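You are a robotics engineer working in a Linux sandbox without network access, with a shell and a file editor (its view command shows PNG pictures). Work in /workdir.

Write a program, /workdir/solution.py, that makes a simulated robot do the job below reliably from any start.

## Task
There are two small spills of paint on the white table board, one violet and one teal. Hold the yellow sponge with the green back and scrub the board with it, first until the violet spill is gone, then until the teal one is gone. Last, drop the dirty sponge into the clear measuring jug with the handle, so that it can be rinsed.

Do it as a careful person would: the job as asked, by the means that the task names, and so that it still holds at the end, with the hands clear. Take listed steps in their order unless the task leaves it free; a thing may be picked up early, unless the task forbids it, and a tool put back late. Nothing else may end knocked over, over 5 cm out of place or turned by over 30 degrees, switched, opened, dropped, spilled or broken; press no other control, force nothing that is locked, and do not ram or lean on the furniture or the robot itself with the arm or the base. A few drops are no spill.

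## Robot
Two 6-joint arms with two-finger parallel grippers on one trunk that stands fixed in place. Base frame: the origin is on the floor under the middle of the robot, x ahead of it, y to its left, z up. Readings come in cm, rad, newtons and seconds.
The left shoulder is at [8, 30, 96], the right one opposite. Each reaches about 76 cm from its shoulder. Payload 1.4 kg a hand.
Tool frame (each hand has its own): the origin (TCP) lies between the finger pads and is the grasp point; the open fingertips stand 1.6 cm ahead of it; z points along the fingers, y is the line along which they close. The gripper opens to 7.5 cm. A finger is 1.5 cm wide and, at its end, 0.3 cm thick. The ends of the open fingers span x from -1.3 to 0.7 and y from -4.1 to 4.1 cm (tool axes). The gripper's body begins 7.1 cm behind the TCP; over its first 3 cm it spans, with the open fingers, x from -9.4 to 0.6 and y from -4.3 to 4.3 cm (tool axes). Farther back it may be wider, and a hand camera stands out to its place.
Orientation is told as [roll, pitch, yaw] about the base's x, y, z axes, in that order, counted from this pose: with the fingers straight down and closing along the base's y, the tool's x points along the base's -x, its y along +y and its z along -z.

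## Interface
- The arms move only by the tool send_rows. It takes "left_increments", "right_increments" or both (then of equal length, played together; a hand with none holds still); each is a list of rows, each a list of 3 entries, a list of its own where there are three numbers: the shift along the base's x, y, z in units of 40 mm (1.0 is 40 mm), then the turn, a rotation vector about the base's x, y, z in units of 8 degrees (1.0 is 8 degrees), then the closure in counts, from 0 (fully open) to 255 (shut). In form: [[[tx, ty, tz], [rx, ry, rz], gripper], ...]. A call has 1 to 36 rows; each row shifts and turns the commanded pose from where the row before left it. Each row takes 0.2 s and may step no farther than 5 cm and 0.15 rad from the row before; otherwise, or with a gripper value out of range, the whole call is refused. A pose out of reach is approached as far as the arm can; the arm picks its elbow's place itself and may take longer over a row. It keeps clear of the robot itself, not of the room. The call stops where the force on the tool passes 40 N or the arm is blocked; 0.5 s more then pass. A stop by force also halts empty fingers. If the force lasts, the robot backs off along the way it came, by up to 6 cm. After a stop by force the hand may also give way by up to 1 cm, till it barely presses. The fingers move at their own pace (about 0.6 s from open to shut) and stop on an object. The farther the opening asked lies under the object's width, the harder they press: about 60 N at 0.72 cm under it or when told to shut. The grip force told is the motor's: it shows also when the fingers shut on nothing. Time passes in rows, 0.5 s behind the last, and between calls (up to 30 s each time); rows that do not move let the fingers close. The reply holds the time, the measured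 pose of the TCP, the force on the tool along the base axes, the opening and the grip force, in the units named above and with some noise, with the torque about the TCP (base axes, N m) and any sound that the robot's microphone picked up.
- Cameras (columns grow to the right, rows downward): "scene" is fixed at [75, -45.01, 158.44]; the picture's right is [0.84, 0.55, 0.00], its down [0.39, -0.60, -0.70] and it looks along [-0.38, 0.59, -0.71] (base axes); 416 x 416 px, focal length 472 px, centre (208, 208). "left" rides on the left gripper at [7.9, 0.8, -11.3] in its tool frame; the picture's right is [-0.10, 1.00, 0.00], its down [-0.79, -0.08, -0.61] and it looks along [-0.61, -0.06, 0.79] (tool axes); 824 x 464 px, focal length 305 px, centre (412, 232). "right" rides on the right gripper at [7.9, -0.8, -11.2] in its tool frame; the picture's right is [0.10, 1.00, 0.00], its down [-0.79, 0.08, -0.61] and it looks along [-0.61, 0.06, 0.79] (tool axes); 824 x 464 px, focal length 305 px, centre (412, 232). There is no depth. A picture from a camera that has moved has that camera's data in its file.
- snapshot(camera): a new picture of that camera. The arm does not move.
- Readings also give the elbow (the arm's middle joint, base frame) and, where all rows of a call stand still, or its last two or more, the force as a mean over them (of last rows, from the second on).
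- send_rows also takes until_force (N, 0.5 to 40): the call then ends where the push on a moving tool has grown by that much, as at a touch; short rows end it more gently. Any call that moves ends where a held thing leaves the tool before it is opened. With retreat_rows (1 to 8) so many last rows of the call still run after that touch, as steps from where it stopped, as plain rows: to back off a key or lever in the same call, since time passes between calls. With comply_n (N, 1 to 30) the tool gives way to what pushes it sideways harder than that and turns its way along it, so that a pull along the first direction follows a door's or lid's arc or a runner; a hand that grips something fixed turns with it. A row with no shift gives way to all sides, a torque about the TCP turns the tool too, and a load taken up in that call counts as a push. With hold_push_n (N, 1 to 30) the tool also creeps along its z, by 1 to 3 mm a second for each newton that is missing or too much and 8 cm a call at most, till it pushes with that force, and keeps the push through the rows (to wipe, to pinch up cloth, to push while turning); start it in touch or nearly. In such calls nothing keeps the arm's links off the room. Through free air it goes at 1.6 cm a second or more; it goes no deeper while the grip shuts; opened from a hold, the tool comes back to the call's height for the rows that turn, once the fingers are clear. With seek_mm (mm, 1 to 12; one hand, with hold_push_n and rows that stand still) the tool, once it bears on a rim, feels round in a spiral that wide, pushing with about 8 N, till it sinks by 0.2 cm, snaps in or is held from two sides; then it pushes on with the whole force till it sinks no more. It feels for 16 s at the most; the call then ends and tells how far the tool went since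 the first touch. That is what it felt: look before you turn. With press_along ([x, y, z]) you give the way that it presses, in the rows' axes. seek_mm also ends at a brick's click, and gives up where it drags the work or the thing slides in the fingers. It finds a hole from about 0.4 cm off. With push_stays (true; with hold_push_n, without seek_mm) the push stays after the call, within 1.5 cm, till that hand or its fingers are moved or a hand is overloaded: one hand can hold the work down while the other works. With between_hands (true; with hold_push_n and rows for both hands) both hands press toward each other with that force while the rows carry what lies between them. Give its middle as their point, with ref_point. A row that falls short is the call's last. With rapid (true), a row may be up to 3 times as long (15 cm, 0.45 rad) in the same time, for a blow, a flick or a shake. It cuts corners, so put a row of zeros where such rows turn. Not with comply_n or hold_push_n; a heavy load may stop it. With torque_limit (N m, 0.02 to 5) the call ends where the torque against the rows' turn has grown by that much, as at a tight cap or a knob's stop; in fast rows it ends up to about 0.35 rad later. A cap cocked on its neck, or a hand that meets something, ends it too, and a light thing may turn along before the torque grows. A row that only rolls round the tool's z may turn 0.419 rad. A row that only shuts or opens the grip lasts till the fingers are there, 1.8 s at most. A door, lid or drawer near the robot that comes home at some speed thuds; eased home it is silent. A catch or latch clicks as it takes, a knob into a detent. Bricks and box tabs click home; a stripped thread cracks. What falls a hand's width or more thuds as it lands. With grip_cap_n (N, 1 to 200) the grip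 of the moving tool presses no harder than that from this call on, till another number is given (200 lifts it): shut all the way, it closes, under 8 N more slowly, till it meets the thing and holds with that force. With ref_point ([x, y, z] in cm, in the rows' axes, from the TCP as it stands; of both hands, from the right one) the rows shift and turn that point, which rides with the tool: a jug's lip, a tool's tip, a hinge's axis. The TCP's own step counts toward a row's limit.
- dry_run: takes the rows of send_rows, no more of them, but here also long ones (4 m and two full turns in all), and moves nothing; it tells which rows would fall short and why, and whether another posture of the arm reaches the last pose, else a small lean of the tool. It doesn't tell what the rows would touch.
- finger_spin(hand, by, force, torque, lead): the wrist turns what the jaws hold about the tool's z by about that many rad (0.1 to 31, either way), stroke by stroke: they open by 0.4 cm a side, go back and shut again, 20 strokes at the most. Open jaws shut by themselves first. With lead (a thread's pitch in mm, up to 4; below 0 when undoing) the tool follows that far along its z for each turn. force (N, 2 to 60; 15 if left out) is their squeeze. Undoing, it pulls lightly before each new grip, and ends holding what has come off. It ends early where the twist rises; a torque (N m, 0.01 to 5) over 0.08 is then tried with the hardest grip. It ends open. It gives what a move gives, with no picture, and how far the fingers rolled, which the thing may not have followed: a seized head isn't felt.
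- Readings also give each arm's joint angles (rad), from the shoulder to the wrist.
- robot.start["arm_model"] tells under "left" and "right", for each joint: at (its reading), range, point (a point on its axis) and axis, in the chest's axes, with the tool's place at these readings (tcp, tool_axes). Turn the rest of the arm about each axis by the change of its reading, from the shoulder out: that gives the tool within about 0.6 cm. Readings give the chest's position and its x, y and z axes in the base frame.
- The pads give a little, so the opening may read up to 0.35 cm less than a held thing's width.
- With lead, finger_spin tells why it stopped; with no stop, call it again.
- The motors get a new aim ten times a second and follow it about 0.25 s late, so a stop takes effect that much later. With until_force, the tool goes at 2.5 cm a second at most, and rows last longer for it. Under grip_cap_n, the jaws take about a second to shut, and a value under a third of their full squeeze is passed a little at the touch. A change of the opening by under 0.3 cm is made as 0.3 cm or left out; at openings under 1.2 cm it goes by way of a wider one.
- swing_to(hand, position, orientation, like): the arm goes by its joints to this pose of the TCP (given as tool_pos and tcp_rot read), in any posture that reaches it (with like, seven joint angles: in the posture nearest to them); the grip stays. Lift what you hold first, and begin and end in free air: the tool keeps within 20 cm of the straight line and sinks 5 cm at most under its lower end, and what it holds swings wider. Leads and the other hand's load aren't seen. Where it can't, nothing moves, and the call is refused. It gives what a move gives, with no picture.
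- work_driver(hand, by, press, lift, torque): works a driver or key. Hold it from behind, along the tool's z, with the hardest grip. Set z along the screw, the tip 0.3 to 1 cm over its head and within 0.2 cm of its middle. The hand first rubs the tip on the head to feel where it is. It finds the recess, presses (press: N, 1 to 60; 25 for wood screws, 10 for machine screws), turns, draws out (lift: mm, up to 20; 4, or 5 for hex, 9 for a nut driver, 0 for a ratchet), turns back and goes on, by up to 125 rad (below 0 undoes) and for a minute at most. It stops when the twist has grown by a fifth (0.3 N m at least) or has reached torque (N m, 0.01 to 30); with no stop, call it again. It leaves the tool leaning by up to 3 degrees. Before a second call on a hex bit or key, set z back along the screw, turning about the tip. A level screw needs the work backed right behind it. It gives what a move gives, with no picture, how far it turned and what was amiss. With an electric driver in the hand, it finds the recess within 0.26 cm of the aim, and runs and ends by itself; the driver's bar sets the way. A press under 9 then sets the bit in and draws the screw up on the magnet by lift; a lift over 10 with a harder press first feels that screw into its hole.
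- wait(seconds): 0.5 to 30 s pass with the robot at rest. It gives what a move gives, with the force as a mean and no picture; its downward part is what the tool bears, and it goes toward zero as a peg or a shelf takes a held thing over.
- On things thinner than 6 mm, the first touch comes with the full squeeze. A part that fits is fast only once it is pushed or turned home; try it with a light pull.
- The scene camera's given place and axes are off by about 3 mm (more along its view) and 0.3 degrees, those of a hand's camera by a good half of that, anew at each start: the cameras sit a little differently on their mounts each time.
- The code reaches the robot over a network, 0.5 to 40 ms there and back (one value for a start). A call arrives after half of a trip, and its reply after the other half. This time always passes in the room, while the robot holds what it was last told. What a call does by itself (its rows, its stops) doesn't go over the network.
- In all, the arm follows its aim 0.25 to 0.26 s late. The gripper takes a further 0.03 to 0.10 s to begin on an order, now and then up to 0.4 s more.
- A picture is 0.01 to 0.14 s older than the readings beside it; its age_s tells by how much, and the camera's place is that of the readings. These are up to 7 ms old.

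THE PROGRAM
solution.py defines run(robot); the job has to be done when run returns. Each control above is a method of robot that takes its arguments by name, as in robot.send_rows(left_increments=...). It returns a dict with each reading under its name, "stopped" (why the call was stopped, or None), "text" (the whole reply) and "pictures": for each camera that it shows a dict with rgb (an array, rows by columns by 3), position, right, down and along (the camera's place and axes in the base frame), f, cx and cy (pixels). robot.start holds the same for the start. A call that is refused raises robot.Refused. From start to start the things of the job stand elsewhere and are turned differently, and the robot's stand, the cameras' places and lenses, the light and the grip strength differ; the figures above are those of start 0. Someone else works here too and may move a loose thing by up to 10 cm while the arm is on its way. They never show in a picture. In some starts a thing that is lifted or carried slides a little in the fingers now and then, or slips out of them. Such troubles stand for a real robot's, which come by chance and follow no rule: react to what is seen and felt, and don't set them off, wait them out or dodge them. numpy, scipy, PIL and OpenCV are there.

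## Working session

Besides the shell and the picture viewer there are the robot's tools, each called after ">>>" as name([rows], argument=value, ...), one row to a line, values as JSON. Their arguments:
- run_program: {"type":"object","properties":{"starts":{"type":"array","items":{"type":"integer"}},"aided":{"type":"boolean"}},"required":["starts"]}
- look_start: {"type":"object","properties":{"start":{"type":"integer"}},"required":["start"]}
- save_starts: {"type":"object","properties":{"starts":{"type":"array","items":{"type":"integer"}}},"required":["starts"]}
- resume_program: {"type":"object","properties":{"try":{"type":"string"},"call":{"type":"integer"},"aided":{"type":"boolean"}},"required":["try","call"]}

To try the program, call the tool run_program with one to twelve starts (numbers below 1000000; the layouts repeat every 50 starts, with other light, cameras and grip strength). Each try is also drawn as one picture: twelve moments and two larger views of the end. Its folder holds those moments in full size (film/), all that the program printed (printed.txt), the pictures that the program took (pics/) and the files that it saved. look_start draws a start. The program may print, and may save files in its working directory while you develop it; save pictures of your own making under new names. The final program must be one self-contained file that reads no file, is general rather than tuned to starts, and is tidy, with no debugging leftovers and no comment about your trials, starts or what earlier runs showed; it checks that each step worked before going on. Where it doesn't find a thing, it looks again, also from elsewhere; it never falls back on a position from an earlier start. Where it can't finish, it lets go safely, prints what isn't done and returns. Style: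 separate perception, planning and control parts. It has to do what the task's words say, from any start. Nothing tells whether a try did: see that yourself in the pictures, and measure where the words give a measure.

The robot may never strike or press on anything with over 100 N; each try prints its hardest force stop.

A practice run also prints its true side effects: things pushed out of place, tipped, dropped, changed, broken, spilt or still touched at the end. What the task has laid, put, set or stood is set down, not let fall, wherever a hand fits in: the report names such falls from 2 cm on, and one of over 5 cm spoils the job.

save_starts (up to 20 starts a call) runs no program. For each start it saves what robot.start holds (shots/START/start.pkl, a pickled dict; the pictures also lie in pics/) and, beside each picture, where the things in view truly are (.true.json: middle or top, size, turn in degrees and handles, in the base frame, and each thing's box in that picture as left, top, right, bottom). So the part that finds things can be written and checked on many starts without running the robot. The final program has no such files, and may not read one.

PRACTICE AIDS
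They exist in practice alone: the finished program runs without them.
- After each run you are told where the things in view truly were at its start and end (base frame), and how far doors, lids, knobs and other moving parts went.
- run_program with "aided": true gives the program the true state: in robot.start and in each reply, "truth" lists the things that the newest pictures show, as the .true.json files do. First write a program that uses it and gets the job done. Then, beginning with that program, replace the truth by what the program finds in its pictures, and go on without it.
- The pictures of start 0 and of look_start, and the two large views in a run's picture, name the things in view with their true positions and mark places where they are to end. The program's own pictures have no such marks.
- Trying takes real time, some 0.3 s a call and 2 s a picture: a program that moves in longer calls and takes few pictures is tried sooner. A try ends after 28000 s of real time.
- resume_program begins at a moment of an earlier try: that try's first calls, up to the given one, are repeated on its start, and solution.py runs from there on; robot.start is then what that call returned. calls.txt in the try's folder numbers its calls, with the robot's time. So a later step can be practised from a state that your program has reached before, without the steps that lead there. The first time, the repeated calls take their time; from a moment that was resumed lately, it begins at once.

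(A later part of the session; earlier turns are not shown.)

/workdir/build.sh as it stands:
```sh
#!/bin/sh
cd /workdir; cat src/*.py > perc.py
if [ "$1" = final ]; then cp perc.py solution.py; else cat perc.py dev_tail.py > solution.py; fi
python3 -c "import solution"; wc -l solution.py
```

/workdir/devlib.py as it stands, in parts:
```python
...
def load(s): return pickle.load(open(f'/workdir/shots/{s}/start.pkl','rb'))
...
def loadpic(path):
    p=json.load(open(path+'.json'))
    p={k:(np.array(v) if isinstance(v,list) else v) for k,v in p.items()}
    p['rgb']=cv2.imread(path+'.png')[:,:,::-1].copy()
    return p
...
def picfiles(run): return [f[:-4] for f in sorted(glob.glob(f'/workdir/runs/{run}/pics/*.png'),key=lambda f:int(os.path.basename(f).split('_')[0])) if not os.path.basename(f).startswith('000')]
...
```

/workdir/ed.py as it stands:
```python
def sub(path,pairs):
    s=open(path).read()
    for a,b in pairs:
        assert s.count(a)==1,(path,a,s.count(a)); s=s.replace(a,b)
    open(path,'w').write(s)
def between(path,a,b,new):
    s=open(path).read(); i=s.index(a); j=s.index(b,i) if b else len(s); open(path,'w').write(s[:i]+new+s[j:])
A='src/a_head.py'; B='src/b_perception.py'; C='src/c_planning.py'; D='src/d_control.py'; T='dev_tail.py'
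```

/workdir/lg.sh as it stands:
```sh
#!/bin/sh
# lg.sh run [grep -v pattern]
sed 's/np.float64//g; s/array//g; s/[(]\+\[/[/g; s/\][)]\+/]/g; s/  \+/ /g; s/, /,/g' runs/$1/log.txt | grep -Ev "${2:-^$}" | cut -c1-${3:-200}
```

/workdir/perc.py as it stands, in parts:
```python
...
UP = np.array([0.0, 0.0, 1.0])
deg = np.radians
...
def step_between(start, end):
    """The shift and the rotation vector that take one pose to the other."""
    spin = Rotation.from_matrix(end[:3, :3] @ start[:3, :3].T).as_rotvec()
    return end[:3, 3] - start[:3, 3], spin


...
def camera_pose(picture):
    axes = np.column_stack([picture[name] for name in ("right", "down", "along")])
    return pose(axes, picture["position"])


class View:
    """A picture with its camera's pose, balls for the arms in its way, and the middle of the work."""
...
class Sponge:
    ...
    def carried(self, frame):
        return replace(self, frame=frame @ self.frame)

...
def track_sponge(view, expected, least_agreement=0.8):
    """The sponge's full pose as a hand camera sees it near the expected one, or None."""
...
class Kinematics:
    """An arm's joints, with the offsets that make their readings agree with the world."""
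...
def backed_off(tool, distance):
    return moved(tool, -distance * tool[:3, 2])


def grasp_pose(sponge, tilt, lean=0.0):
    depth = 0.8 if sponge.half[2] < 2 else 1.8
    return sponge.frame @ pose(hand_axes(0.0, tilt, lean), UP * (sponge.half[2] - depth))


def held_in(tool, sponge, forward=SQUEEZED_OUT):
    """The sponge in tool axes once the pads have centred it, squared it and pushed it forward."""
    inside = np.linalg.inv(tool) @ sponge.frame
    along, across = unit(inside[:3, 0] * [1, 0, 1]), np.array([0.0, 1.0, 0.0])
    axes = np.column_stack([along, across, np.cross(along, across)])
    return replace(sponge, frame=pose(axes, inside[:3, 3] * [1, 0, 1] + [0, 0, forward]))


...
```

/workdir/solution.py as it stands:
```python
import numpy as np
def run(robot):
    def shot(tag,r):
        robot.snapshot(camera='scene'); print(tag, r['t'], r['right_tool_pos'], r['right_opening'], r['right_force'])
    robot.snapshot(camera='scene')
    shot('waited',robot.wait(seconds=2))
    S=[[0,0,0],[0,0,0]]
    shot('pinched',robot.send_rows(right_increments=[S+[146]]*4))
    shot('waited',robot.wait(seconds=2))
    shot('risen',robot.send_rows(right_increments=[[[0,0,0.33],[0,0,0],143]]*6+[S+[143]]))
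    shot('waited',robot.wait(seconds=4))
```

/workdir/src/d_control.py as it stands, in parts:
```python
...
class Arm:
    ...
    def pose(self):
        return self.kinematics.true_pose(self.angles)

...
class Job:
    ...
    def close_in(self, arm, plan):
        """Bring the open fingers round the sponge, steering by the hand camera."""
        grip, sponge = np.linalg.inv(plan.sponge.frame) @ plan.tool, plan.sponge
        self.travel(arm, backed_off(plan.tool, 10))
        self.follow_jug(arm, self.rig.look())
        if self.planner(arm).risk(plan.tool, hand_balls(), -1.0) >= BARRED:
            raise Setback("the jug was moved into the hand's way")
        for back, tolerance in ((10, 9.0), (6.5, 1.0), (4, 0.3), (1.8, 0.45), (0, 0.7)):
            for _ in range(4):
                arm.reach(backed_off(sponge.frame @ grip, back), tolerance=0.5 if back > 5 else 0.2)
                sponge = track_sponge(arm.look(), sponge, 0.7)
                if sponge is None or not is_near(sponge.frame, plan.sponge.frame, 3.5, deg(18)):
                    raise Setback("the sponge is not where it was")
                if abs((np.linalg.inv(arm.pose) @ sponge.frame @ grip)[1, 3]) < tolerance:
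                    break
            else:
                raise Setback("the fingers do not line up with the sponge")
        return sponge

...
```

>>> resume_program(try="034_start40", call=46)

```text
start 40: the program ran to its end; ended at 72 s after 11 calls; force stops 0; side effects: sponge is still touched; picture: runs/036_start40/film.png
truly, at the start (base frame, cm): sponge middle [57.4, -11.9, 77.6]; measuring jug middle [62.4, 18.5, 83.2], turned 104.0 degrees; paint tray middle [37.1, 65.5, 81.1], turned to 0.0 degrees (shut 0.0, open 360.0); cream grip mat middle [40.9, 65.0, 76.2], turned -35.0 degrees; wet bloom painting middle [42.1, 67.0, 83.6], turned -70.0 degrees; paper towel middle [79.4, 37.6, 76.0], its own corners [[59.7, 36.0, 76.1], [80.9, 17.9, 76.0], [99.0, 39.1, 76.0], [77.8, 57.2, 76.1]], 100% lying open
truly, at the end (base frame, cm): sponge middle [57.0, -12.2, 83.9]; measuring jug middle [62.4, 18.5, 83.2], turned 104.0 degrees; spirit level middle [81.0, -12.4, 78.6], turned -45.0 degrees; paint tray middle [37.1, 65.5, 81.1], turned to 0.0 degrees (shut 0.0, open 360.0); flat brush middle [93.3, -9.9, 76.8], turned -45.0 degrees; dial middle [89.1, 14.1, 80.8], turned to 0.0 degrees (shut 0.0, open 355.0); timer middle [89.1, 14.1, 77.7], turned -45.0 degrees
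truly, parts that move: paint tray turns from 0 (shut) to 360 (open) degrees: 0 at the start, 0 to 0 on the way, 0 at the end; dial turns from 0 (shut) to 355 (open) degrees: 0 at the start, 0 to 0 on the way, 0 at the end
waited 61.9 [57.3, -11.9, 78.15] 7.5 [-4.9, -1.7, 0.5]
pinched 63.4 [57.47, -11.93, 78.11] 3.38 [0.0, -0.2, 1.2]
waited 65.9 [57.48, -11.92, 78.14] 3.36 [0.8, -0.8, 1.5]
risen 67.8 [56.95, -12.21, 84.68] 3.36 [-8.6, -4.0, -1.9]
waited 72.4 [56.94, -12.14, 84.77] 3.36 [-1.2, -0.2, -2.2]
```

```bash
cd /workdir && ./build.sh final >/dev/null; python3 - <<'E'
import cv2,numpy as np,glob
f=sorted(glob.glob('runs/036_start40/pics/*scene.png')); print(f)
ims=[cv2.resize(cv2.imread(p)[180:290,30:200],None,fx=3,fy=3,interpolation=cv2.INTER_CUBIC) for p in f[-6:]]
cv2.imwrite('tmp/m.png',np.vstack([np.hstack(ims[:3]),np.hstack(ims[3:])]))
E
```

```text
['runs/036_start40/pics/058_scene.png', 'runs/036_start40/pics/060_scene.png', 'runs/036_start40/pics/062_scene.png', 'runs/036_start40/pics/064_scene.png', 'runs/036_start40/pics/066_scene.png', 'runs/036_start40/pics/068_scene.png']
```

View /workdir/tmp/m.png

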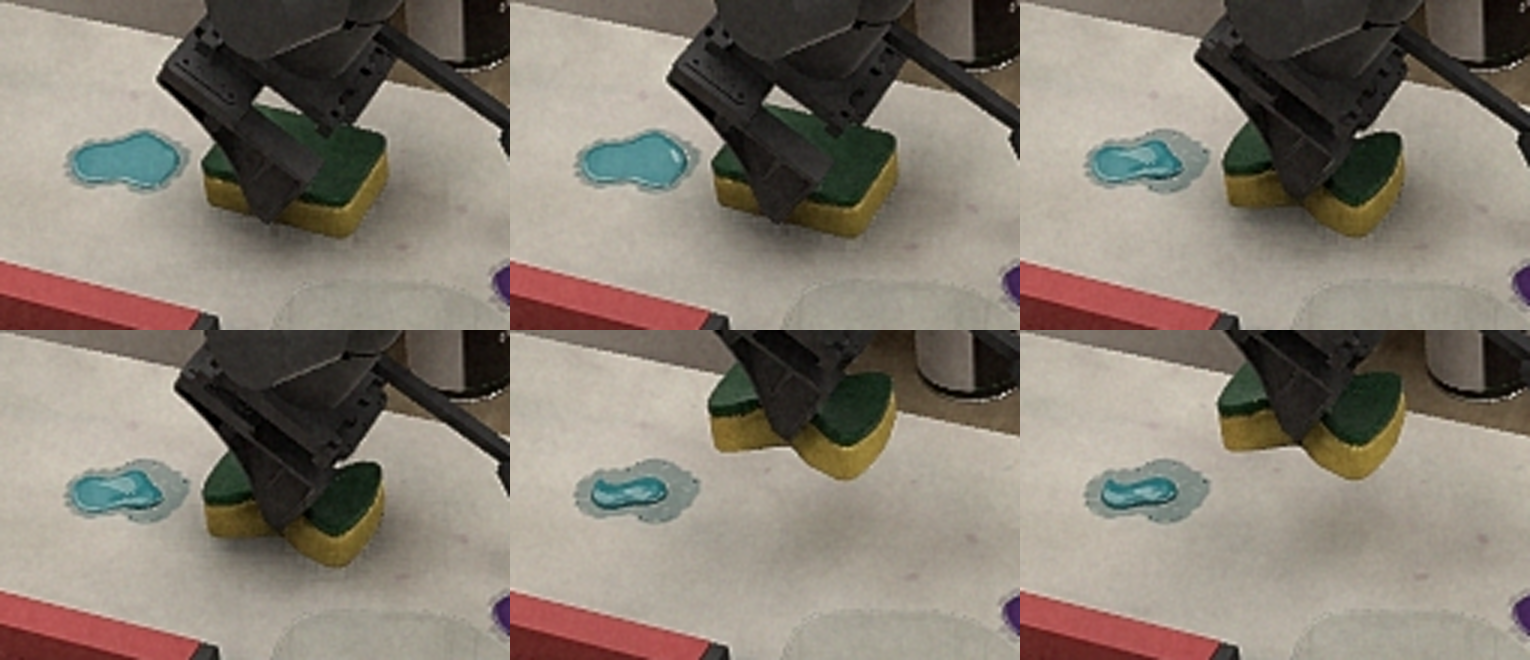

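```bash
cd /workdir && python3 - <<'E'
import cv2,numpy as np
from perc import *
from devlib import *
st=load(0) if 0 else None
import pickle,glob
s0=pickle.load(open(sorted(glob.glob('shots/*/start.pkl'))[0],'rb')); K=Kinematics(s0,'right')
ims=[]
for n in ('063','068','072','106','110','173','175','205'):
    p=loadpic('runs/033_start40/pics/%s_right'%n); fr=camera_pose(p); tool=fr@np.linalg.inv(K.camera)
    v=View(p,fr,np.array([[0,0,-500,1.]]),np.array([52.,0]))
    side=Sponge(np.eye(4),np.eye(3)); held=held_in(grasp_pose(side,deg(36)),side)
    s=track_sponge(v,held.carried(tool),0.6); T=np.linalg.inv(tool)@s.frame
    print(n,tool[:3,3].round(1),T[:3,3].round(2),'pitch %.0f roll %.0f'%(np.degrees(np.arctan2(T[2,0],-T[0,0])),np.degrees(np.arcsin(T[1,2]))))
    ims.append(cv2.imread('runs/033_start40/pics/%s_right.png'%n)[60:330,250:570])
f=[cv2.imread('runs/033_start40/film/'+x) for x in('04_97s.png','06_168s.png')]
print(f[0].shape)
f=[cv2.resize(x[200:320,150:280],(640,540),interpolation=cv2.INTER_CUBIC) for x in f]
cv2.imwrite('tmp/m.png',np.vstack([np.hstack(ims[:4]),np.hstack(ims[4:]),np.hstack(f)]))
E
```

```text
063 [ 57.1 -11.9  84.7] [0.03 0.19 0.86] pitch 34 roll -1
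068 [ 60.3 -12.7  87.5] [0.17 0.24 0.96] pitch 37 roll -1
072 [47.   2.4 85.1] [0.25 0.24 1.04] pitch 38 roll -1
106 [ 60.1 -12.8  86.7] [0.17 0.25 1.01] pitch 37 roll -2
110 [45.6  4.6 86.5] [0.2  0.21 1.04] pitch 38 roll -1
173 [ 57.  -11.8  84.5] [0.48 0.1  1.61] pitch 35 roll 0
175 [45.7  4.5 86.2] [0.77 0.22 1.81] pitch 41 roll -1
205 [ 60.2 -12.7  87. ] [0.46 0.24 1.59] pitch 34 roll -2
(400, 640, 3)
```

View /workdir/tmp/m.png

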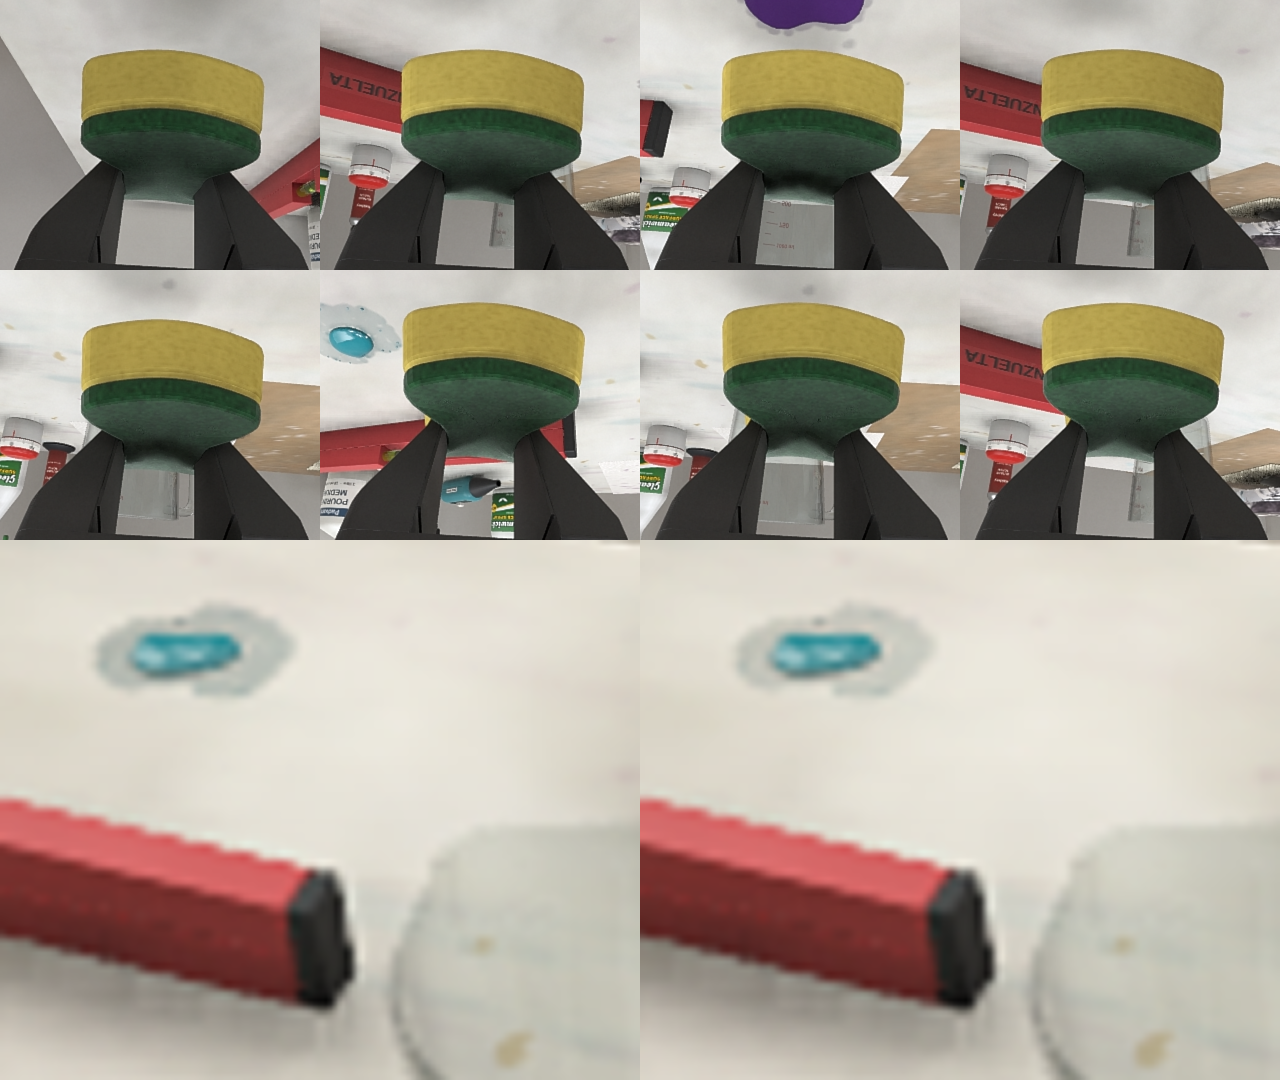

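```bash
cd /workdir && cat > t_depth.py <<'E'
import glob,re,numpy as np
num=lambda s: np.array([float(x) for x in re.findall(r'-?\d+\.?\d*(?:e-?\d+)?',s)])
R=[]
for f in sorted(glob.glob('runs/*/log.txt')):
    r=f.split('/')[1]
    if int(r[:3])<13 or r[:3] in('029','030','021','022','023','024','025','026','027'): continue
    first=None; seenc=set(); err=None
    for l in open(f):
        if ' closed in ' in l: first=None; err=num(l.split('err in tool')[1].split('seen-plan')[0])
        if ' hold ' in l and ' seen ' in l and first is None:
            try: first=num(l.split(' seen ')[1].split('pitch')[0]); pitch=num(l.split('pitch')[1])[0]
            except Exception: pass
        if ' down ' in l:
            a=l.split(' down ')[1]; F=num(a.split('F')[1])
        if ' remains ' in l:
            c=l.split(' remains ')[1].split()[0]
            if c not in seenc and first is not None and err is not None:
                seenc.add(c); left='[] insight' not in l
                R.append((r,c,first[0],first[2],pitch,F[2],F[4],err[0],err[2],left))
A=np.array([x[2:] for x in R],float); print(len(A))
t=np.radians(A[:,4]); down=A[:,0]*np.sin(t)+(A[:,1]-0.55)*np.cos(t)+1.6-(1.6*np.cos(t)+0.7*np.sin(t))
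ok=(A[:,4]>0)
print('tip clearance vs remains')
for lo,hi in((-9,.4),(.4,.6),(.6,.8),(.8,1),(1,1.2),(1.2,9)):
    m=ok&(down>=lo)&(down<hi); 
    print(lo,hi,m.sum(),int(A[m,7].sum()),' F<8:',(m&(A[:,3]<8)).sum(),int(A[m&(A[:,3]<8),7].sum()),' F>=8:',(m&(A[:,3]>=8)).sum(),int(A[m&(A[:,3]>=8),7].sum()))
e=A[:,5]*np.sin(t)+A[:,6]*np.cos(t)
print('clear mean sd',down[ok].mean(),down[ok].std(),'err mean sd',e[ok].mean(),e[ok].std(),'corr',np.corrcoef(e[ok],down[ok])[0,1])
for lo,hi in((0,15),(15,21),(21,27),(27,33),(33,40)):
    m=(A[:,4]>lo)&(A[:,4]<=hi); print('tilt',lo,hi,m.sum(),down[m].mean().round(2),down[m].std().round(2),A[m,7].mean().round(2))
E
python3 t_depth.py
```

```text
124
tip clearance vs remains
-9 0.4 0 0  F<8: 0 0  F>=8: 0 0
0.4 0.6 2 1  F<8: 2 1  F>=8: 0 0
0.6 0.8 4 0  F<8: 4 0  F>=8: 0 0
0.8 1 20 1  F<8: 15 1  F>=8: 5 0
1 1.2 42 4  F<8: 33 2  F>=8: 9 2
1.2 9 52 4  F<8: 41 1  F>=8: 11 3
clear mean sd 1.159586264230828 0.21653699075564092 err mean sd 0.02760775520655286 0.165184880466898 corr 0.5303046782076274
tilt 0 15 0 nan nan nan
tilt 15 21 26 1.11 0.24 0.08
tilt 21 27 56 1.2 0.19 0.11
tilt 27 33 18 1.26 0.16 0.06
tilt 33 40 18 0.97 0.18 0.06/workdir/t_depth.py:30: RuntimeWarning: Mean of empty slice.
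  m=(A[:,4]>lo)&(A[:,4]<=hi); print('tilt',lo,hi,m.sum(),down[m].mean().round(2),down[m].std().round(2),A[m,7].mean().round(2))
numpy/_core/_methods.py:144: RuntimeWarning: invalid value encountered in scalar divide
  ret = ret.dtype.type(ret / rcount)
numpy/_core/_methods.py:222: RuntimeWarning: Degrees of freedom <= 0 for slice
  ret = _var(a, axis=axis, dtype=dtype, out=out, ddof=ddof,
numpy/_core/_methods.py:180: RuntimeWarning: invalid value encountered in divide
  arrmean = um.true_divide(arrmean, div, out=arrmean,
numpy/_core/_methods.py:214: RuntimeWarning: invalid value encountered in scalar divide
  ret = ret.dtype.type(ret / rcount)
```

```bash
cd /workdir && cat > t_depth2.py <<'E'
import cv2,numpy as np,sys,pickle,glob,json
from perc import *
from devlib import *
np.set_printoptions(precision=2,suppress=True)
s0=pickle.load(open(sorted(glob.glob('shots/*/start.pkl'))[0],'rb')); K=Kinematics(s0,'right')
def rel(path,tilt,back):
    p=loadpic(path); fr=camera_pose(p); tool=fr@np.linalg.inv(K.camera)
    v=View(p,fr,np.array([[0,0,-500,1.]]),np.array([52.,0]))
    side=Sponge(np.eye(4),np.eye(3)); g=backed_off(grasp_pose(side,deg(tilt)),back)
    s=track_sponge(v,side.carried(tool@np.linalg.inv(g)),0.6); T=np.linalg.inv(tool)@s.frame
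    print(path[-16:],'tool',tool[:3,3],'sponge in tool',T[:3,3],'nominal',np.linalg.inv(g)[:3,3],'pitch %.0f'%np.degrees(np.arctan2(T[2,0],-T[0,0])),'world',s.centre, 'age',p.get('age_s'))
for n,b in(('038',10),('040',6.5),('046',6.5),('048',4),('054',1.8),('060',0),('063',0)): rel('runs/033_start40/pics/%s_right'%n,36,b)
print()
f=[p for p in picfiles('034_start40') if p.endswith('right')]
for p,b in zip(f[9:15],(10,6.5,4,1.8,0,0)): rel(p,36,b)
E
python3 t_depth2.py
```

```text
0/pics/038_right tool [53.53 -7.46 86.33] sponge in tool [ 0.45 -0.35 10.29] nominal [ 0.47  0.   10.65] pitch 38 world [ 57.17 -11.86  77.75] age 0.041
0/pics/040_right tool [54.94 -9.23 84.08] sponge in tool [ 0.8  -0.01  7.22] nominal [0.47 0.   7.15] pitch 37 world [ 57.21 -11.86  77.7 ] age 0.022
0/pics/046_right tool [ 55.51 -10.21  81.05] sponge in tool [-0.17  0.32  4.16] nominal [0.47 0.   7.15] pitch 35 world [ 57.34 -11.84  77.66] age 0.046
0/pics/048_right tool [ 55.94 -10.06  81.7 ] sponge in tool [ 0.35 -0.15  4.58] nominal [0.47 0.   4.65] pitch 36 world [ 57.34 -11.85  77.7 ] age 0.05
0/pics/054_right tool [ 56.85 -10.97  79.87] sponge in tool [ 0.44 -0.18  2.45] nominal [0.47 0.   2.45] pitch 36 world [ 57.38 -11.85  77.6 ] age 0.031
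0/pics/060_right tool [ 57.48 -11.83  77.72] sponge in tool [ 0.08 -0.04  0.14] nominal [0.47 0.   0.65] pitch 36 world [ 57.45 -11.87  77.56] age 0.031
0/pics/063_right tool [ 57.12 -11.92  84.71] sponge in tool [0.03 0.19 0.86] nominal [0.47 0.   0.65] pitch 34 world [ 57.55 -12.14  83.97] age 0.024

0/pics/038_right tool [53.42 -7.51 86.15] sponge in tool [ 0.33 -0.1  10.12] nominal [ 0.47  0.   10.65] pitch 38 world [ 57.16 -11.77  77.76] age 0.029
0/pics/041_right tool [54.86 -8.96 83.83] sponge in tool [ 0.36 -0.15  7.17] nominal [0.47 0.   7.15] pitch 36 world [ 57.23 -11.83  77.69] age 0.041
0/pics/044_right tool [ 55.81 -10.04  81.93] sponge in tool [ 0.47 -0.11  4.89] nominal [0.47 0.   4.65] pitch 36 world [ 57.29 -11.87  77.62] age 0.023
0/pics/049_right tool [ 56.72 -11.05  79.47] sponge in tool [ 0.15 -0.01  2.09] nominal [0.47 0.   2.45] pitch 36 world [ 57.4  -11.84  77.65] age 0.043
0/pics/055_right tool [ 57.33 -11.81  78.15] sponge in tool [0.27 0.04 0.55] nominal [0.47 0.   0.65] pitch 36 world [ 57.4  -11.85  77.54] age 0.053
0/pics/059_right tool [ 57.09 -12.03  85.06] sponge in tool [0.35 0.21 1.28] nominal [0.47 0.   0.65] pitch 34 world [ 57.48 -12.22  83.79] age 0.023
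```

```bash
cd /workdir && cat > t_depth3.py <<'E'
import cv2,numpy as np,sys,pickle,glob,json
from perc import *
from devlib import *
np.set_printoptions(precision=2,suppress=True)
s0=pickle.load(open(sorted(glob.glob('shots/*/start.pkl'))[0],'rb')); K={s:Kinematics(s0,s) for s in('right','left')}
for run in sys.argv[1:]:
    f=[p for p in picfiles(run) if not p.endswith('scene')]; low=None
    for p in f:
        side=p.split('_')[-1]; pic_=loadpic(p); fr=camera_pose(pic_); tool=fr@np.linalg.inv(K[side].camera)
        if tool[2,3]<81.5: low=(side,tool)
        elif low and low[0]==side and np.linalg.norm((tool-low[1])[:2,3])<1.5 and tool[2,3]-low[1][2,3]>5:
            t=np.arccos(-low[1][2,2]); v=View(pic_,fr,np.array([[0,0,-500,1.]]),np.array([52.,0]))
            sp=Sponge(np.eye(4),np.eye(3)); s=track_sponge(v,held_in(grasp_pose(sp,t),sp).carried(tool),0.6); T=np.linalg.inv(tool)@s.frame
            t=np.arctan2(T[2,0],-T[0,0])
            print(run,p[-9:],'tilt %.0f clearance %.2f'%(np.degrees(t),T[0,3]*np.sin(t)+(T[2,3]-.55)*np.cos(t)+1.6-1.6*np.cos(t)-.7*np.sin(t))); low=None
E
python3 t_depth3.py $(ls runs | grep -E '^03[23]_'); ls runs/033_start49/pics/*.png | xargs -n1 basename | tr '\n' ' ' | cut -c300-
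```

```text
032_start32 052_right tilt 35 clearance 1.14
032_start33 056_right tilt 14 clearance 1.34
032_start34 054_right tilt 21 clearance 1.28
032_start35 057_right tilt 20 clearance 1.02
032_start36 052_right tilt 29 clearance 1.12
032_start37 059_right tilt 20 clearance 0.63
032_start38 051_right tilt 20 clearance 1.55
032_start39 057_right tilt 21 clearance 1.01
033_start40 063_right tilt 34 clearance 0.16
033_start40 173_right tilt 35 clearance 1.03
033_start41 056_right tilt 22 clearance 1.24
033_start42 057_right tilt 21 clearance 1.02
033_start43 057_right tilt 23 clearance 1.20
033_start44 054_right tilt 29 clearance 1.15
033_start45 /051_left tilt 22 clearance 1.27
033_start46 049_right tilt 28 clearance 1.04
033_start47 051_right tilt 29 clearance 1.12
033_start48 056_right tilt 28 clearance 0.96
033_start49 062_right tilt 19 clearance 1.55
.png 051_right.png 055_right.png 057_right.png 062_right.png 064_right.png 065_scene.png 066_left.png 068_right.png 069_scene.png 070_left.png 100_right.png 101_scene.png 102_left.png 104_right.png 105_scene.png 106_left.png 135_right.png 136_scene.png 137_left.png 140_right.png 141_scene.png 142_left.png 144_right.png 145_scene.png 146_left.png 174_right.png 175_scene.png 176_left.png 178_right.png 179_scene.png 180_left.png 182_right.png 183_scene.png 184_left.png 187_scene.png 188_left.png 192_scene.png 193_right.png 194_left.png 
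```

```bash
cd /workdir && python3 - <<'E'
from ed import *
sub(D,[('''        """Bring the open fingers round the sponge, steering by the hand camera."""
''','''        """Bring the open fingers round the sponge, steering by the hand camera.

        The last height matters too: fingers that grip too deep would scrape on the board.
        """
'''),
('''                if abs((np.linalg.inv(arm.pose) @ sponge.frame @ grip)[1, 3]) < tolerance:
                    break
''','''                to_go = step_between(arm.pose, backed_off(sponge.frame @ grip, back))[0]
                if abs(to_go @ arm.pose[:3, 1]) < tolerance and abs(to_go @ UP) < 0.28 + back:
                    break
''')])
E
./build.sh; awk 'length>106' src/*.py; grep -n -A24 "def close_in" src/d_control.py
```

```text
1720 solution.py
390:    def close_in(self, arm, plan):
391-        """Bring the open fingers round the sponge, steering by the hand camera.
392-
393-        The last height matters too: fingers that grip too deep would scrape on the board.
394-        """
395-        grip, sponge = np.linalg.inv(plan.sponge.frame) @ plan.tool, plan.sponge
396-        self.travel(arm, backed_off(plan.tool, 10))
397-        self.follow_jug(arm, self.rig.look())
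398-        if self.planner(arm).risk(plan.tool, hand_balls(), -1.0) >= BARRED:
399-            raise Setback("the jug was moved into the hand's way")
400-        for back, tolerance in ((10, 9.0), (6.5, 1.0), (4, 0.3), (1.8, 0.45), (0, 0.7)):
401-            for _ in range(4):
402-                arm.reach(backed_off(sponge.frame @ grip, back), tolerance=0.5 if back > 5 else 0.2)
403-                sponge = track_sponge(arm.look(), sponge, 0.7)
404-                if sponge is None or not is_near(sponge.frame, plan.sponge.frame, 3.5, deg(18)):
405-                    raise Setback("the sponge is not where it was")
406-                to_go = step_between(arm.pose, backed_off(sponge.frame @ grip, back))[0]
407-                if abs(to_go @ arm.pose[:3, 1]) < tolerance and abs(to_go @ UP) < 0.28 + back:
408-                    break
409-            else:
410-                raise Setback("the fingers do not line up with the sponge")
411-        return sponge
412-
413-    def check_hold(self, arm):
414-        """Make sure that the sponge is well in the hand, and follow it where it has slid a little."""
```

>>> run_program(starts=[40,37,38,49,140,137])

```text
start 40: the program ran to its end; ended at 211 s after 137 calls; force stops 0; side effects: none; picture: runs/037_start40/film.png
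truly, at the start (base frame, cm): sponge middle [57.4, -11.9, 77.6]; measuring jug middle [62.4, 18.5, 83.2], turned 104.0 degrees; paint tray middle [37.1, 65.5, 81.1], turned to 0.0 degrees (shut 0.0, open 360.0); cream grip mat middle [40.9, 65.0, 76.2], turned -35.0 degrees; wet bloom painting middle [42.1, 67.0, 83.6], turned -70.0 degrees; paper towel middle [79.4, 37.6, 76.0], its own corners [[59.7, 36.0, 76.1], [80.9, 17.9, 76.0], [99.0, 39.1, 76.0], [77.8, 57.2, 76.1]], 100% lying open
truly, at the end (base frame, cm): sponge middle [63.1, 18.3, 81.1]; measuring jug middle [62.4, 18.5, 83.2], turned 104.0 degrees; paint tray middle [37.1, 65.5, 81.1], turned to 0.0 degrees (shut 0.0, open 360.0); wet bloom painting middle [42.1, 67.0, 83.6], turned -70.0 degrees; turntable middle [37.0, 65.1, 77.9], turned -45.0 degrees; cream grip mat middle [40.9, 65.0, 76.2], turned -35.0 degrees
truly, parts that move: paint tray turns from 0 (shut) to 360 (open) degrees: 0 at the start, 0 to 0 on the way, 0 at the end; dial turns from 0 (shut) to 355 (open) degrees: 0 at the start, 0 to 0 on the way, 0 at the end; medium pump slides from 0 (shut) to 13 (open) mm: -0 at the start, -0 to -0 on the way, -0 at the end; gas knob of the torch turns from 0 (shut) to 90 (open) degrees: 0 at the start, 0 to 0 on the way, 0 at the end; igniter of the torch slides from 0 (shut) to 4 (open) mm: -0 at the start, -0 to -0 on the way, -0 at the end; spray cleaner trigger turns from 0 (shut) to 20 (open) degrees: -0 at the start, -0 to -0 on the way, -0 at the end
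Both spills are gone and the sponge is in the jug.

start 37: the program ran to its end; ended at 201 s after 132 calls; force stops 0; side effects: none; picture: runs/037_start37/film.png
truly, at the start (base frame, cm): sponge middle [55.6, -7.9, 77.6]; measuring jug middle [59.5, 13.7, 83.2], turned 52.0 degrees; paint tray middle [33.6, 61.9, 81.1], turned to 0.0 degrees (shut 0.0, open 360.0); cream grip mat middle [37.3, 61.4, 76.2], turned -35.0 degrees; paper towel middle [75.8, 34.0, 76.0], its own corners [[56.2, 32.5, 76.1], [77.4, 14.4, 76.0], [95.5, 35.6, 76.0], [74.3, 53.7, 76.1]], 100% lying open; spirit level middle [77.4, -15.9, 78.6], turned -45.0 degrees
truly, at the end (base frame, cm): sponge middle [58.9, 12.7, 81.0]; measuring jug middle [59.5, 13.7, 83.2], turned 52.0 degrees; paint tray middle [33.6, 61.9, 81.1], turned to 0.0 degrees (shut 0.0, open 360.0); wet bloom painting middle [38.5, 63.5, 83.6], turned -70.0 degrees; turntable middle [33.4, 61.6, 77.9], turned -45.0 degrees; cream grip mat middle [37.3, 61.4, 76.2], turned -35.0 degrees
truly, parts that move: paint tray turns from 0 (shut) to 360 (open) degrees: 0 at the start, 0 to 0 on the way, 0 at the end; dial turns from 0 (shut) to 355 (open) degrees: 0 at the start, 0 to 0 on the way, 0 at the end; medium pump slides from 0 (shut) to 13 (open) mm: -0 at the start, -0 to -0 on the way, -0 at the end; gas knob of the torch turns from 0 (shut) to 90 (open) degrees: 0 at the start, 0 to 0 on the way, 0 at the end; igniter of the torch slides from 0 (shut) to 4 (open) mm: -0 at the start, -0 to -0 on the way, -0 at the end
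Both spills are gone and the sponge is in the jug.

start 38: the program ran to its end; ended at 200 s after 129 calls; force stops 0; side effects: none; picture: runs/037_start38/film.png
truly, at the start (base frame, cm): sponge middle [46.2, -10.7, 77.6]; measuring jug middle [51.2, 21.9, 83.2], turned 10.0 degrees; paper towel middle [68.8, 41.1, 76.0], its own corners [[49.1, 39.6, 76.1], [70.3, 21.4, 76.0], [88.4, 42.7, 76.0], [67.2, 60.8, 76.1]], 100% lying open; spirit level middle [70.4, -8.8, 78.6], turned -45.0 degrees; dial middle [78.5, 17.7, 80.8], turned to 0.0 degrees (shut 0.0, open 355.0); cream grip mat middle [30.3, 68.5, 76.2], turned -35.0 degrees; timer middle [78.5, 17.7, 77.7], turned -45.0 degrees
truly, at the end (base frame, cm): sponge middle [49.3, 20.8, 81.1]; measuring jug middle [51.2, 21.9, 83.2], turned 10.0 degrees; wet bloom painting middle [31.5, 70.6, 83.6], turned -70.0 degrees; paint tray middle [26.5, 69.0, 81.1], turned to 0.0 degrees (shut 0.0, open 360.0); cream grip mat middle [30.3, 68.5, 76.2], turned -35.0 degrees
truly, parts that move: dial turns from 0 (shut) to 355 (open) degrees: 0 at the start, 0 to 0 on the way, 0 at the end; paint tray turns from 0 (shut) to 360 (open) degrees: 0 at the start, 0 to 0 on the way, 0 at the end; medium pump slides from 0 (shut) to 13 (open) mm: -0 at the start, -0 to -0 on the way, -0 at the end; gas knob of the torch turns from 0 (shut) to 90 (open) degrees: 0 at the start, 0 to 0 on the way, 0 at the end; igniter of the torch slides from 0 (shut) to 4 (open) mm: -0 at the start, -0 to -0 on the way, -0 at the end
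Both spills are gone and the sponge is in the jug.

start 49: the program ran to its end; ended at 207 s after 134 calls; force stops 0; side effects: none; picture: runs/037_start49/film.png
truly, at the start (base frame, cm): sponge middle [43.0, -5.5, 77.6]; measuring jug middle [53.6, 22.2, 83.2], turned 42.0 degrees; paper towel middle [68.8, 41.1, 76.0], its own corners [[49.1, 39.6, 76.1], [70.3, 21.4, 76.0], [88.4, 42.7, 76.0], [67.2, 60.8, 76.1]], 100% lying open; spirit level middle [70.4, -8.8, 78.6], turned -45.0 degrees; dial middle [78.5, 17.7, 80.8], turned to 0.0 degrees (shut 0.0, open 355.0); cream grip mat middle [30.3, 68.5, 76.2], turned -35.0 degrees; timer middle [78.5, 17.7, 77.7], turned -45.0 degrees; paint tray middle [26.5, 69.0, 81.1], turned to 0.0 degrees (shut 0.0, open 360.0)
truly, at the end (base frame, cm): sponge middle [52.7, 21.4, 80.9]; measuring jug middle [53.6, 22.2, 83.2], turned 42.0 degrees; wet bloom painting middle [31.5, 70.6, 83.6], turned -70.0 degrees; paint tray middle [26.5, 69.0, 81.1], turned to 0.0 degrees (shut 0.0, open 360.0); cream grip mat middle [30.3, 68.5, 76.2], turned -35.0 degrees
truly, parts that move: dial turns from 0 (shut) to 355 (open) degrees: 0 at the start, 0 to 0 on the way, 0 at the end; paint tray turns from 0 (shut) to 360 (open) degrees: 0 at the start, 0 to 0 on the way, 0 at the end; medium pump slides from 0 (shut) to 13 (open) mm: -0 at the start, -0 to -0 on the way, -0 at the end; gas knob of the torch turns from 0 (shut) to 90 (open) degrees: 0 at the start, 0 to 0 on the way, 0 at the end; igniter of the torch slides from 0 (shut) to 4 (open) mm: -0 at the start, -0 to -0 on the way, -0 at the end; spray cleaner trigger turns from 0 (shut) to 20 (open) degrees: -0 at the start,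 -0 to -0 on the way, -0 at the end
Both spills are gone and the sponge is in the jug.

start 140: the program ran to its end; ended at 209 s after 139 calls; force stops 0; side effects: none; picture: runs/037_start140/film.png
truly, at the start (base frame, cm): sponge middle [57.4, -11.9, 77.6]; measuring jug middle [62.4, 18.5, 83.2], turned 104.0 degrees; paint tray middle [37.1, 65.5, 81.1], turned to 0.0 degrees (shut 0.0, open 360.0); cream grip mat middle [40.9, 65.0, 76.2], turned -35.0 degrees; wet bloom painting middle [42.1, 67.0, 83.6], turned -70.0 degrees; paper towel middle [79.4, 37.6, 76.0], its own corners [[59.7, 36.0, 76.1], [80.9, 17.9, 76.0], [99.0, 39.1, 76.0], [77.8, 57.2, 76.1]], 100% lying open
truly, at the end (base frame, cm): sponge middle [62.9, 17.1, 80.9]; measuring jug middle [62.4, 18.5, 83.2], turned 104.0 degrees; paint tray middle [37.1, 65.5, 81.1], turned to 0.0 degrees (shut 0.0, open 360.0); wet bloom painting middle [42.1, 67.0, 83.6], turned -70.0 degrees; turntable middle [37.0, 65.1, 77.9], turned -45.0 degrees; cream grip mat middle [40.9, 65.0, 76.2], turned -35.0 degrees
truly, parts that move: paint tray turns from 0 (shut) to 360 (open) degrees: 0 at the start, 0 to 0 on the way, 0 at the end; dial turns from 0 (shut) to 355 (open) degrees: 0 at the start, 0 to 0 on the way, 0 at the end; medium pump slides from 0 (shut) to 13 (open) mm: -0 at the start, -0 to -0 on the way, -0 at the end; gas knob of the torch turns from 0 (shut) to 90 (open) degrees: 0 at the start, 0 to 0 on the way, 0 at the end; spray cleaner trigger turns from 0 (shut) to 20 (open) degrees: -0 at the start, -0 to -0 on the way, -0 at the end
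Both spills are gone and the sponge is in the jug.

start 137: the program ran to its end; ended at 199 s after 127 calls; force stops 0; side effects: none; picture: runs/037_start137/film.png
truly, at the start (base frame, cm): sponge middle [55.6, -7.9, 77.6]; measuring jug middle [59.5, 13.7, 83.2], turned 52.0 degrees; paint tray middle [33.6, 61.9, 81.1], turned to 0.0 degrees (shut 0.0, open 360.0); wet bloom painting middle [38.5, 63.5, 83.6], turned -70.0 degrees; cream grip mat middle [37.3, 61.4, 76.2], turned -35.0 degrees; paper towel middle [75.8, 34.0, 76.0], its own corners [[56.2, 32.5, 76.1], [77.4, 14.4, 76.0], [95.5, 35.6, 76.0], [74.3, 53.7, 76.1]], 100% lying open; spirit level middle [77.4, -15.9, 78.6], turned -45.0 degrees
truly, at the end (base frame, cm): sponge middle [57.2, 13.1, 81.1]; measuring jug middle [59.5, 13.7, 83.2], turned 52.0 degrees; paint tray middle [33.6, 61.9, 81.1], turned to 0.0 degrees (shut 0.0, open 360.0); wet bloom painting middle [38.5, 63.5, 83.6], turned -70.0 degrees; turntable middle [33.4, 61.6, 77.9], turned -45.0 degrees; cream grip mat middle [37.3, 61.4, 76.2], turned -35.0 degrees
truly, parts that move: paint tray turns from 0 (shut) to 360 (open) degrees: 0 at the start, 0 to 0 on the way, 0 at the end; dial turns from 0 (shut) to 355 (open) degrees: 0 at the start, 0 to 0 on the way, 0 at the end; medium pump slides from 0 (shut) to 13 (open) mm: -0 at the start, -0 to -0 on the way, -0 at the end; gas knob of the torch turns from 0 (shut) to 90 (open) degrees: 0 at the start, 0 to 0 on the way, 0 at the end
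Both spills are gone and the sponge is in the jug.
```

```bash
cd /workdir; python3 t_depth3.py $(ls runs | grep -E '^037_'); for s in 40 37 38 49 140 137; do ./lg.sh 037_start$s '^$' 110 | grep -E 'closed in|remains|STOP|SETBACK'; done; ./build.sh final; md5sum solution.py; cp solution.py tmp/final_037.py; ls runs | sed 's/.*start//' | sort -n | uniq | tr '\n' ' '; ls shots | sort -n | tr '\n' ' '
```

```text
037_start137 051_right tilt 21 clearance 1.17
037_start140 061_right tilt 34 clearance 1.05
037_start37 052_right tilt 22 clearance 1.21
037_start38 054_right tilt 22 clearance 1.40
037_start40 057_right tilt 34 clearance 1.12
037_start49 056_right tilt 21 clearance 1.25
 57.9 45 closed in err in tool [0.03 0.1 0.05] seen-plan [-0. -0.09 0.08] seen-true [nan nan nan]
127.5 84 remains violet [] insight 1.00 ['22_right','23_scene','28_right','29_scene']
188.2 117 remains teal [] insight 1.00 ['31_right','32_scene','37_right','38_scene']
 51.5 39 closed in err in tool [ 0.06 -0.18 0.15] seen-plan [-0.12 -0.05 -0.11] seen-true [nan nan nan]
 51.5 40 STOP stopped in row 4 (right hand): the held thing left the tool; the commanded pose is now the
117.6 78 remains violet [] insight 1.00 ['22_right','23_scene','28_right','29_scene']
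180.3 113 remains teal [] insight 1.00 ['31_right','32_scene','37_right','38_scene']
 55.8 41 closed in err in tool [ 0.08 -0.1 0.2 ] seen-plan [ 0.05 0.05 -0.29] seen-true [nan nan nan]
 55.8 42 STOP stopped in row 2 (right hand): the held thing left the tool; the commanded pose is now the
118.9 77 remains violet [] insight 1.00 ['22_right','23_scene','28_right','29_scene']
179.6 111 remains teal [] insight 1.00 ['31_right','32_scene','37_right','38_scene']
 58.7 43 closed in err in tool [-0.2 0.04 0.13] seen-plan [-0. 0.38 -0.31] seen-true [nan nan nan]
 58.7 44 STOP stopped in row 2 (right hand): the held thing left the tool; the commanded pose is now the
125.1 81 remains violet [] insight 1.00 ['22_right','23_scene','28_right','29_scene']
185.6 115 remains teal [] insight 1.00 ['31_right','32_scene','37_right','38_scene']
 58.9 47 closed in err in tool [-0.02 0.25 -0.14] seen-plan [-0.13 0.64 0.29] seen-true [nan nan nan]
 58.9 48 STOP stopped in row 2 (right hand): the held thing left the tool; the commanded pose is now the
125.8 86 remains violet [] insight 1.00 ['22_right','23_scene','28_right','29_scene']
188.3 121 remains teal [] insight 1.00 ['31_right','32_scene','37_right','38_scene']
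 51.9 39 closed in err in tool [-0.03 0.02 0.08] seen-plan [-0.35 -0.15 -0. ] seen-true [nan nan nan]
116.5 76 remains violet [] insight 1.00 ['22_right','23_scene','28_right','29_scene']
178.5 109 remains teal [] insight 1.00 ['31_right','32_scene','37_right','38_scene']
1644 solution.py
30c61525946fc09e544be50625edba12  solution.py
0 2 4 6 7 9 14 16 18 19 20 21 22 23 24 25 26 27 28 29 30 31 32 33 34 35 36 37 38 39 40 41 42 43 44 45 46 47 48 49 51 52 53 55 58 59 60 61 62 63 65 67 77 90 100 101 102 104 105 106 107 110 113 114 116 119 127 137 140 152 154 159 163 164 168 177 227 277 300 302 303 305 306 308 309 312 313 314 318 319 401 404 407 410 411 415 416 417 502 503 506 509 512 514 518 519 600 604 606 609 613 618 620 622 624 625 627 631 713 720 721 722 723 725 726 727 728 729 730 804 809 816 827 904 909 913 916 920 922 925 927 0 1 2 3 4 5 6 7 8 9 10 11 12 13 14 15 16 17 18 19 20 21 22 23 24 25 26 27 28 29 30 31 75 77 125 127 177 200 201 202 203 204 205 206 207 208 209 210 211 212 213 214 215 216 217 218 219 250 251 252 253 254 255 256 257 258 259 260 261 262 263 264 265 266 267 268 269 
```

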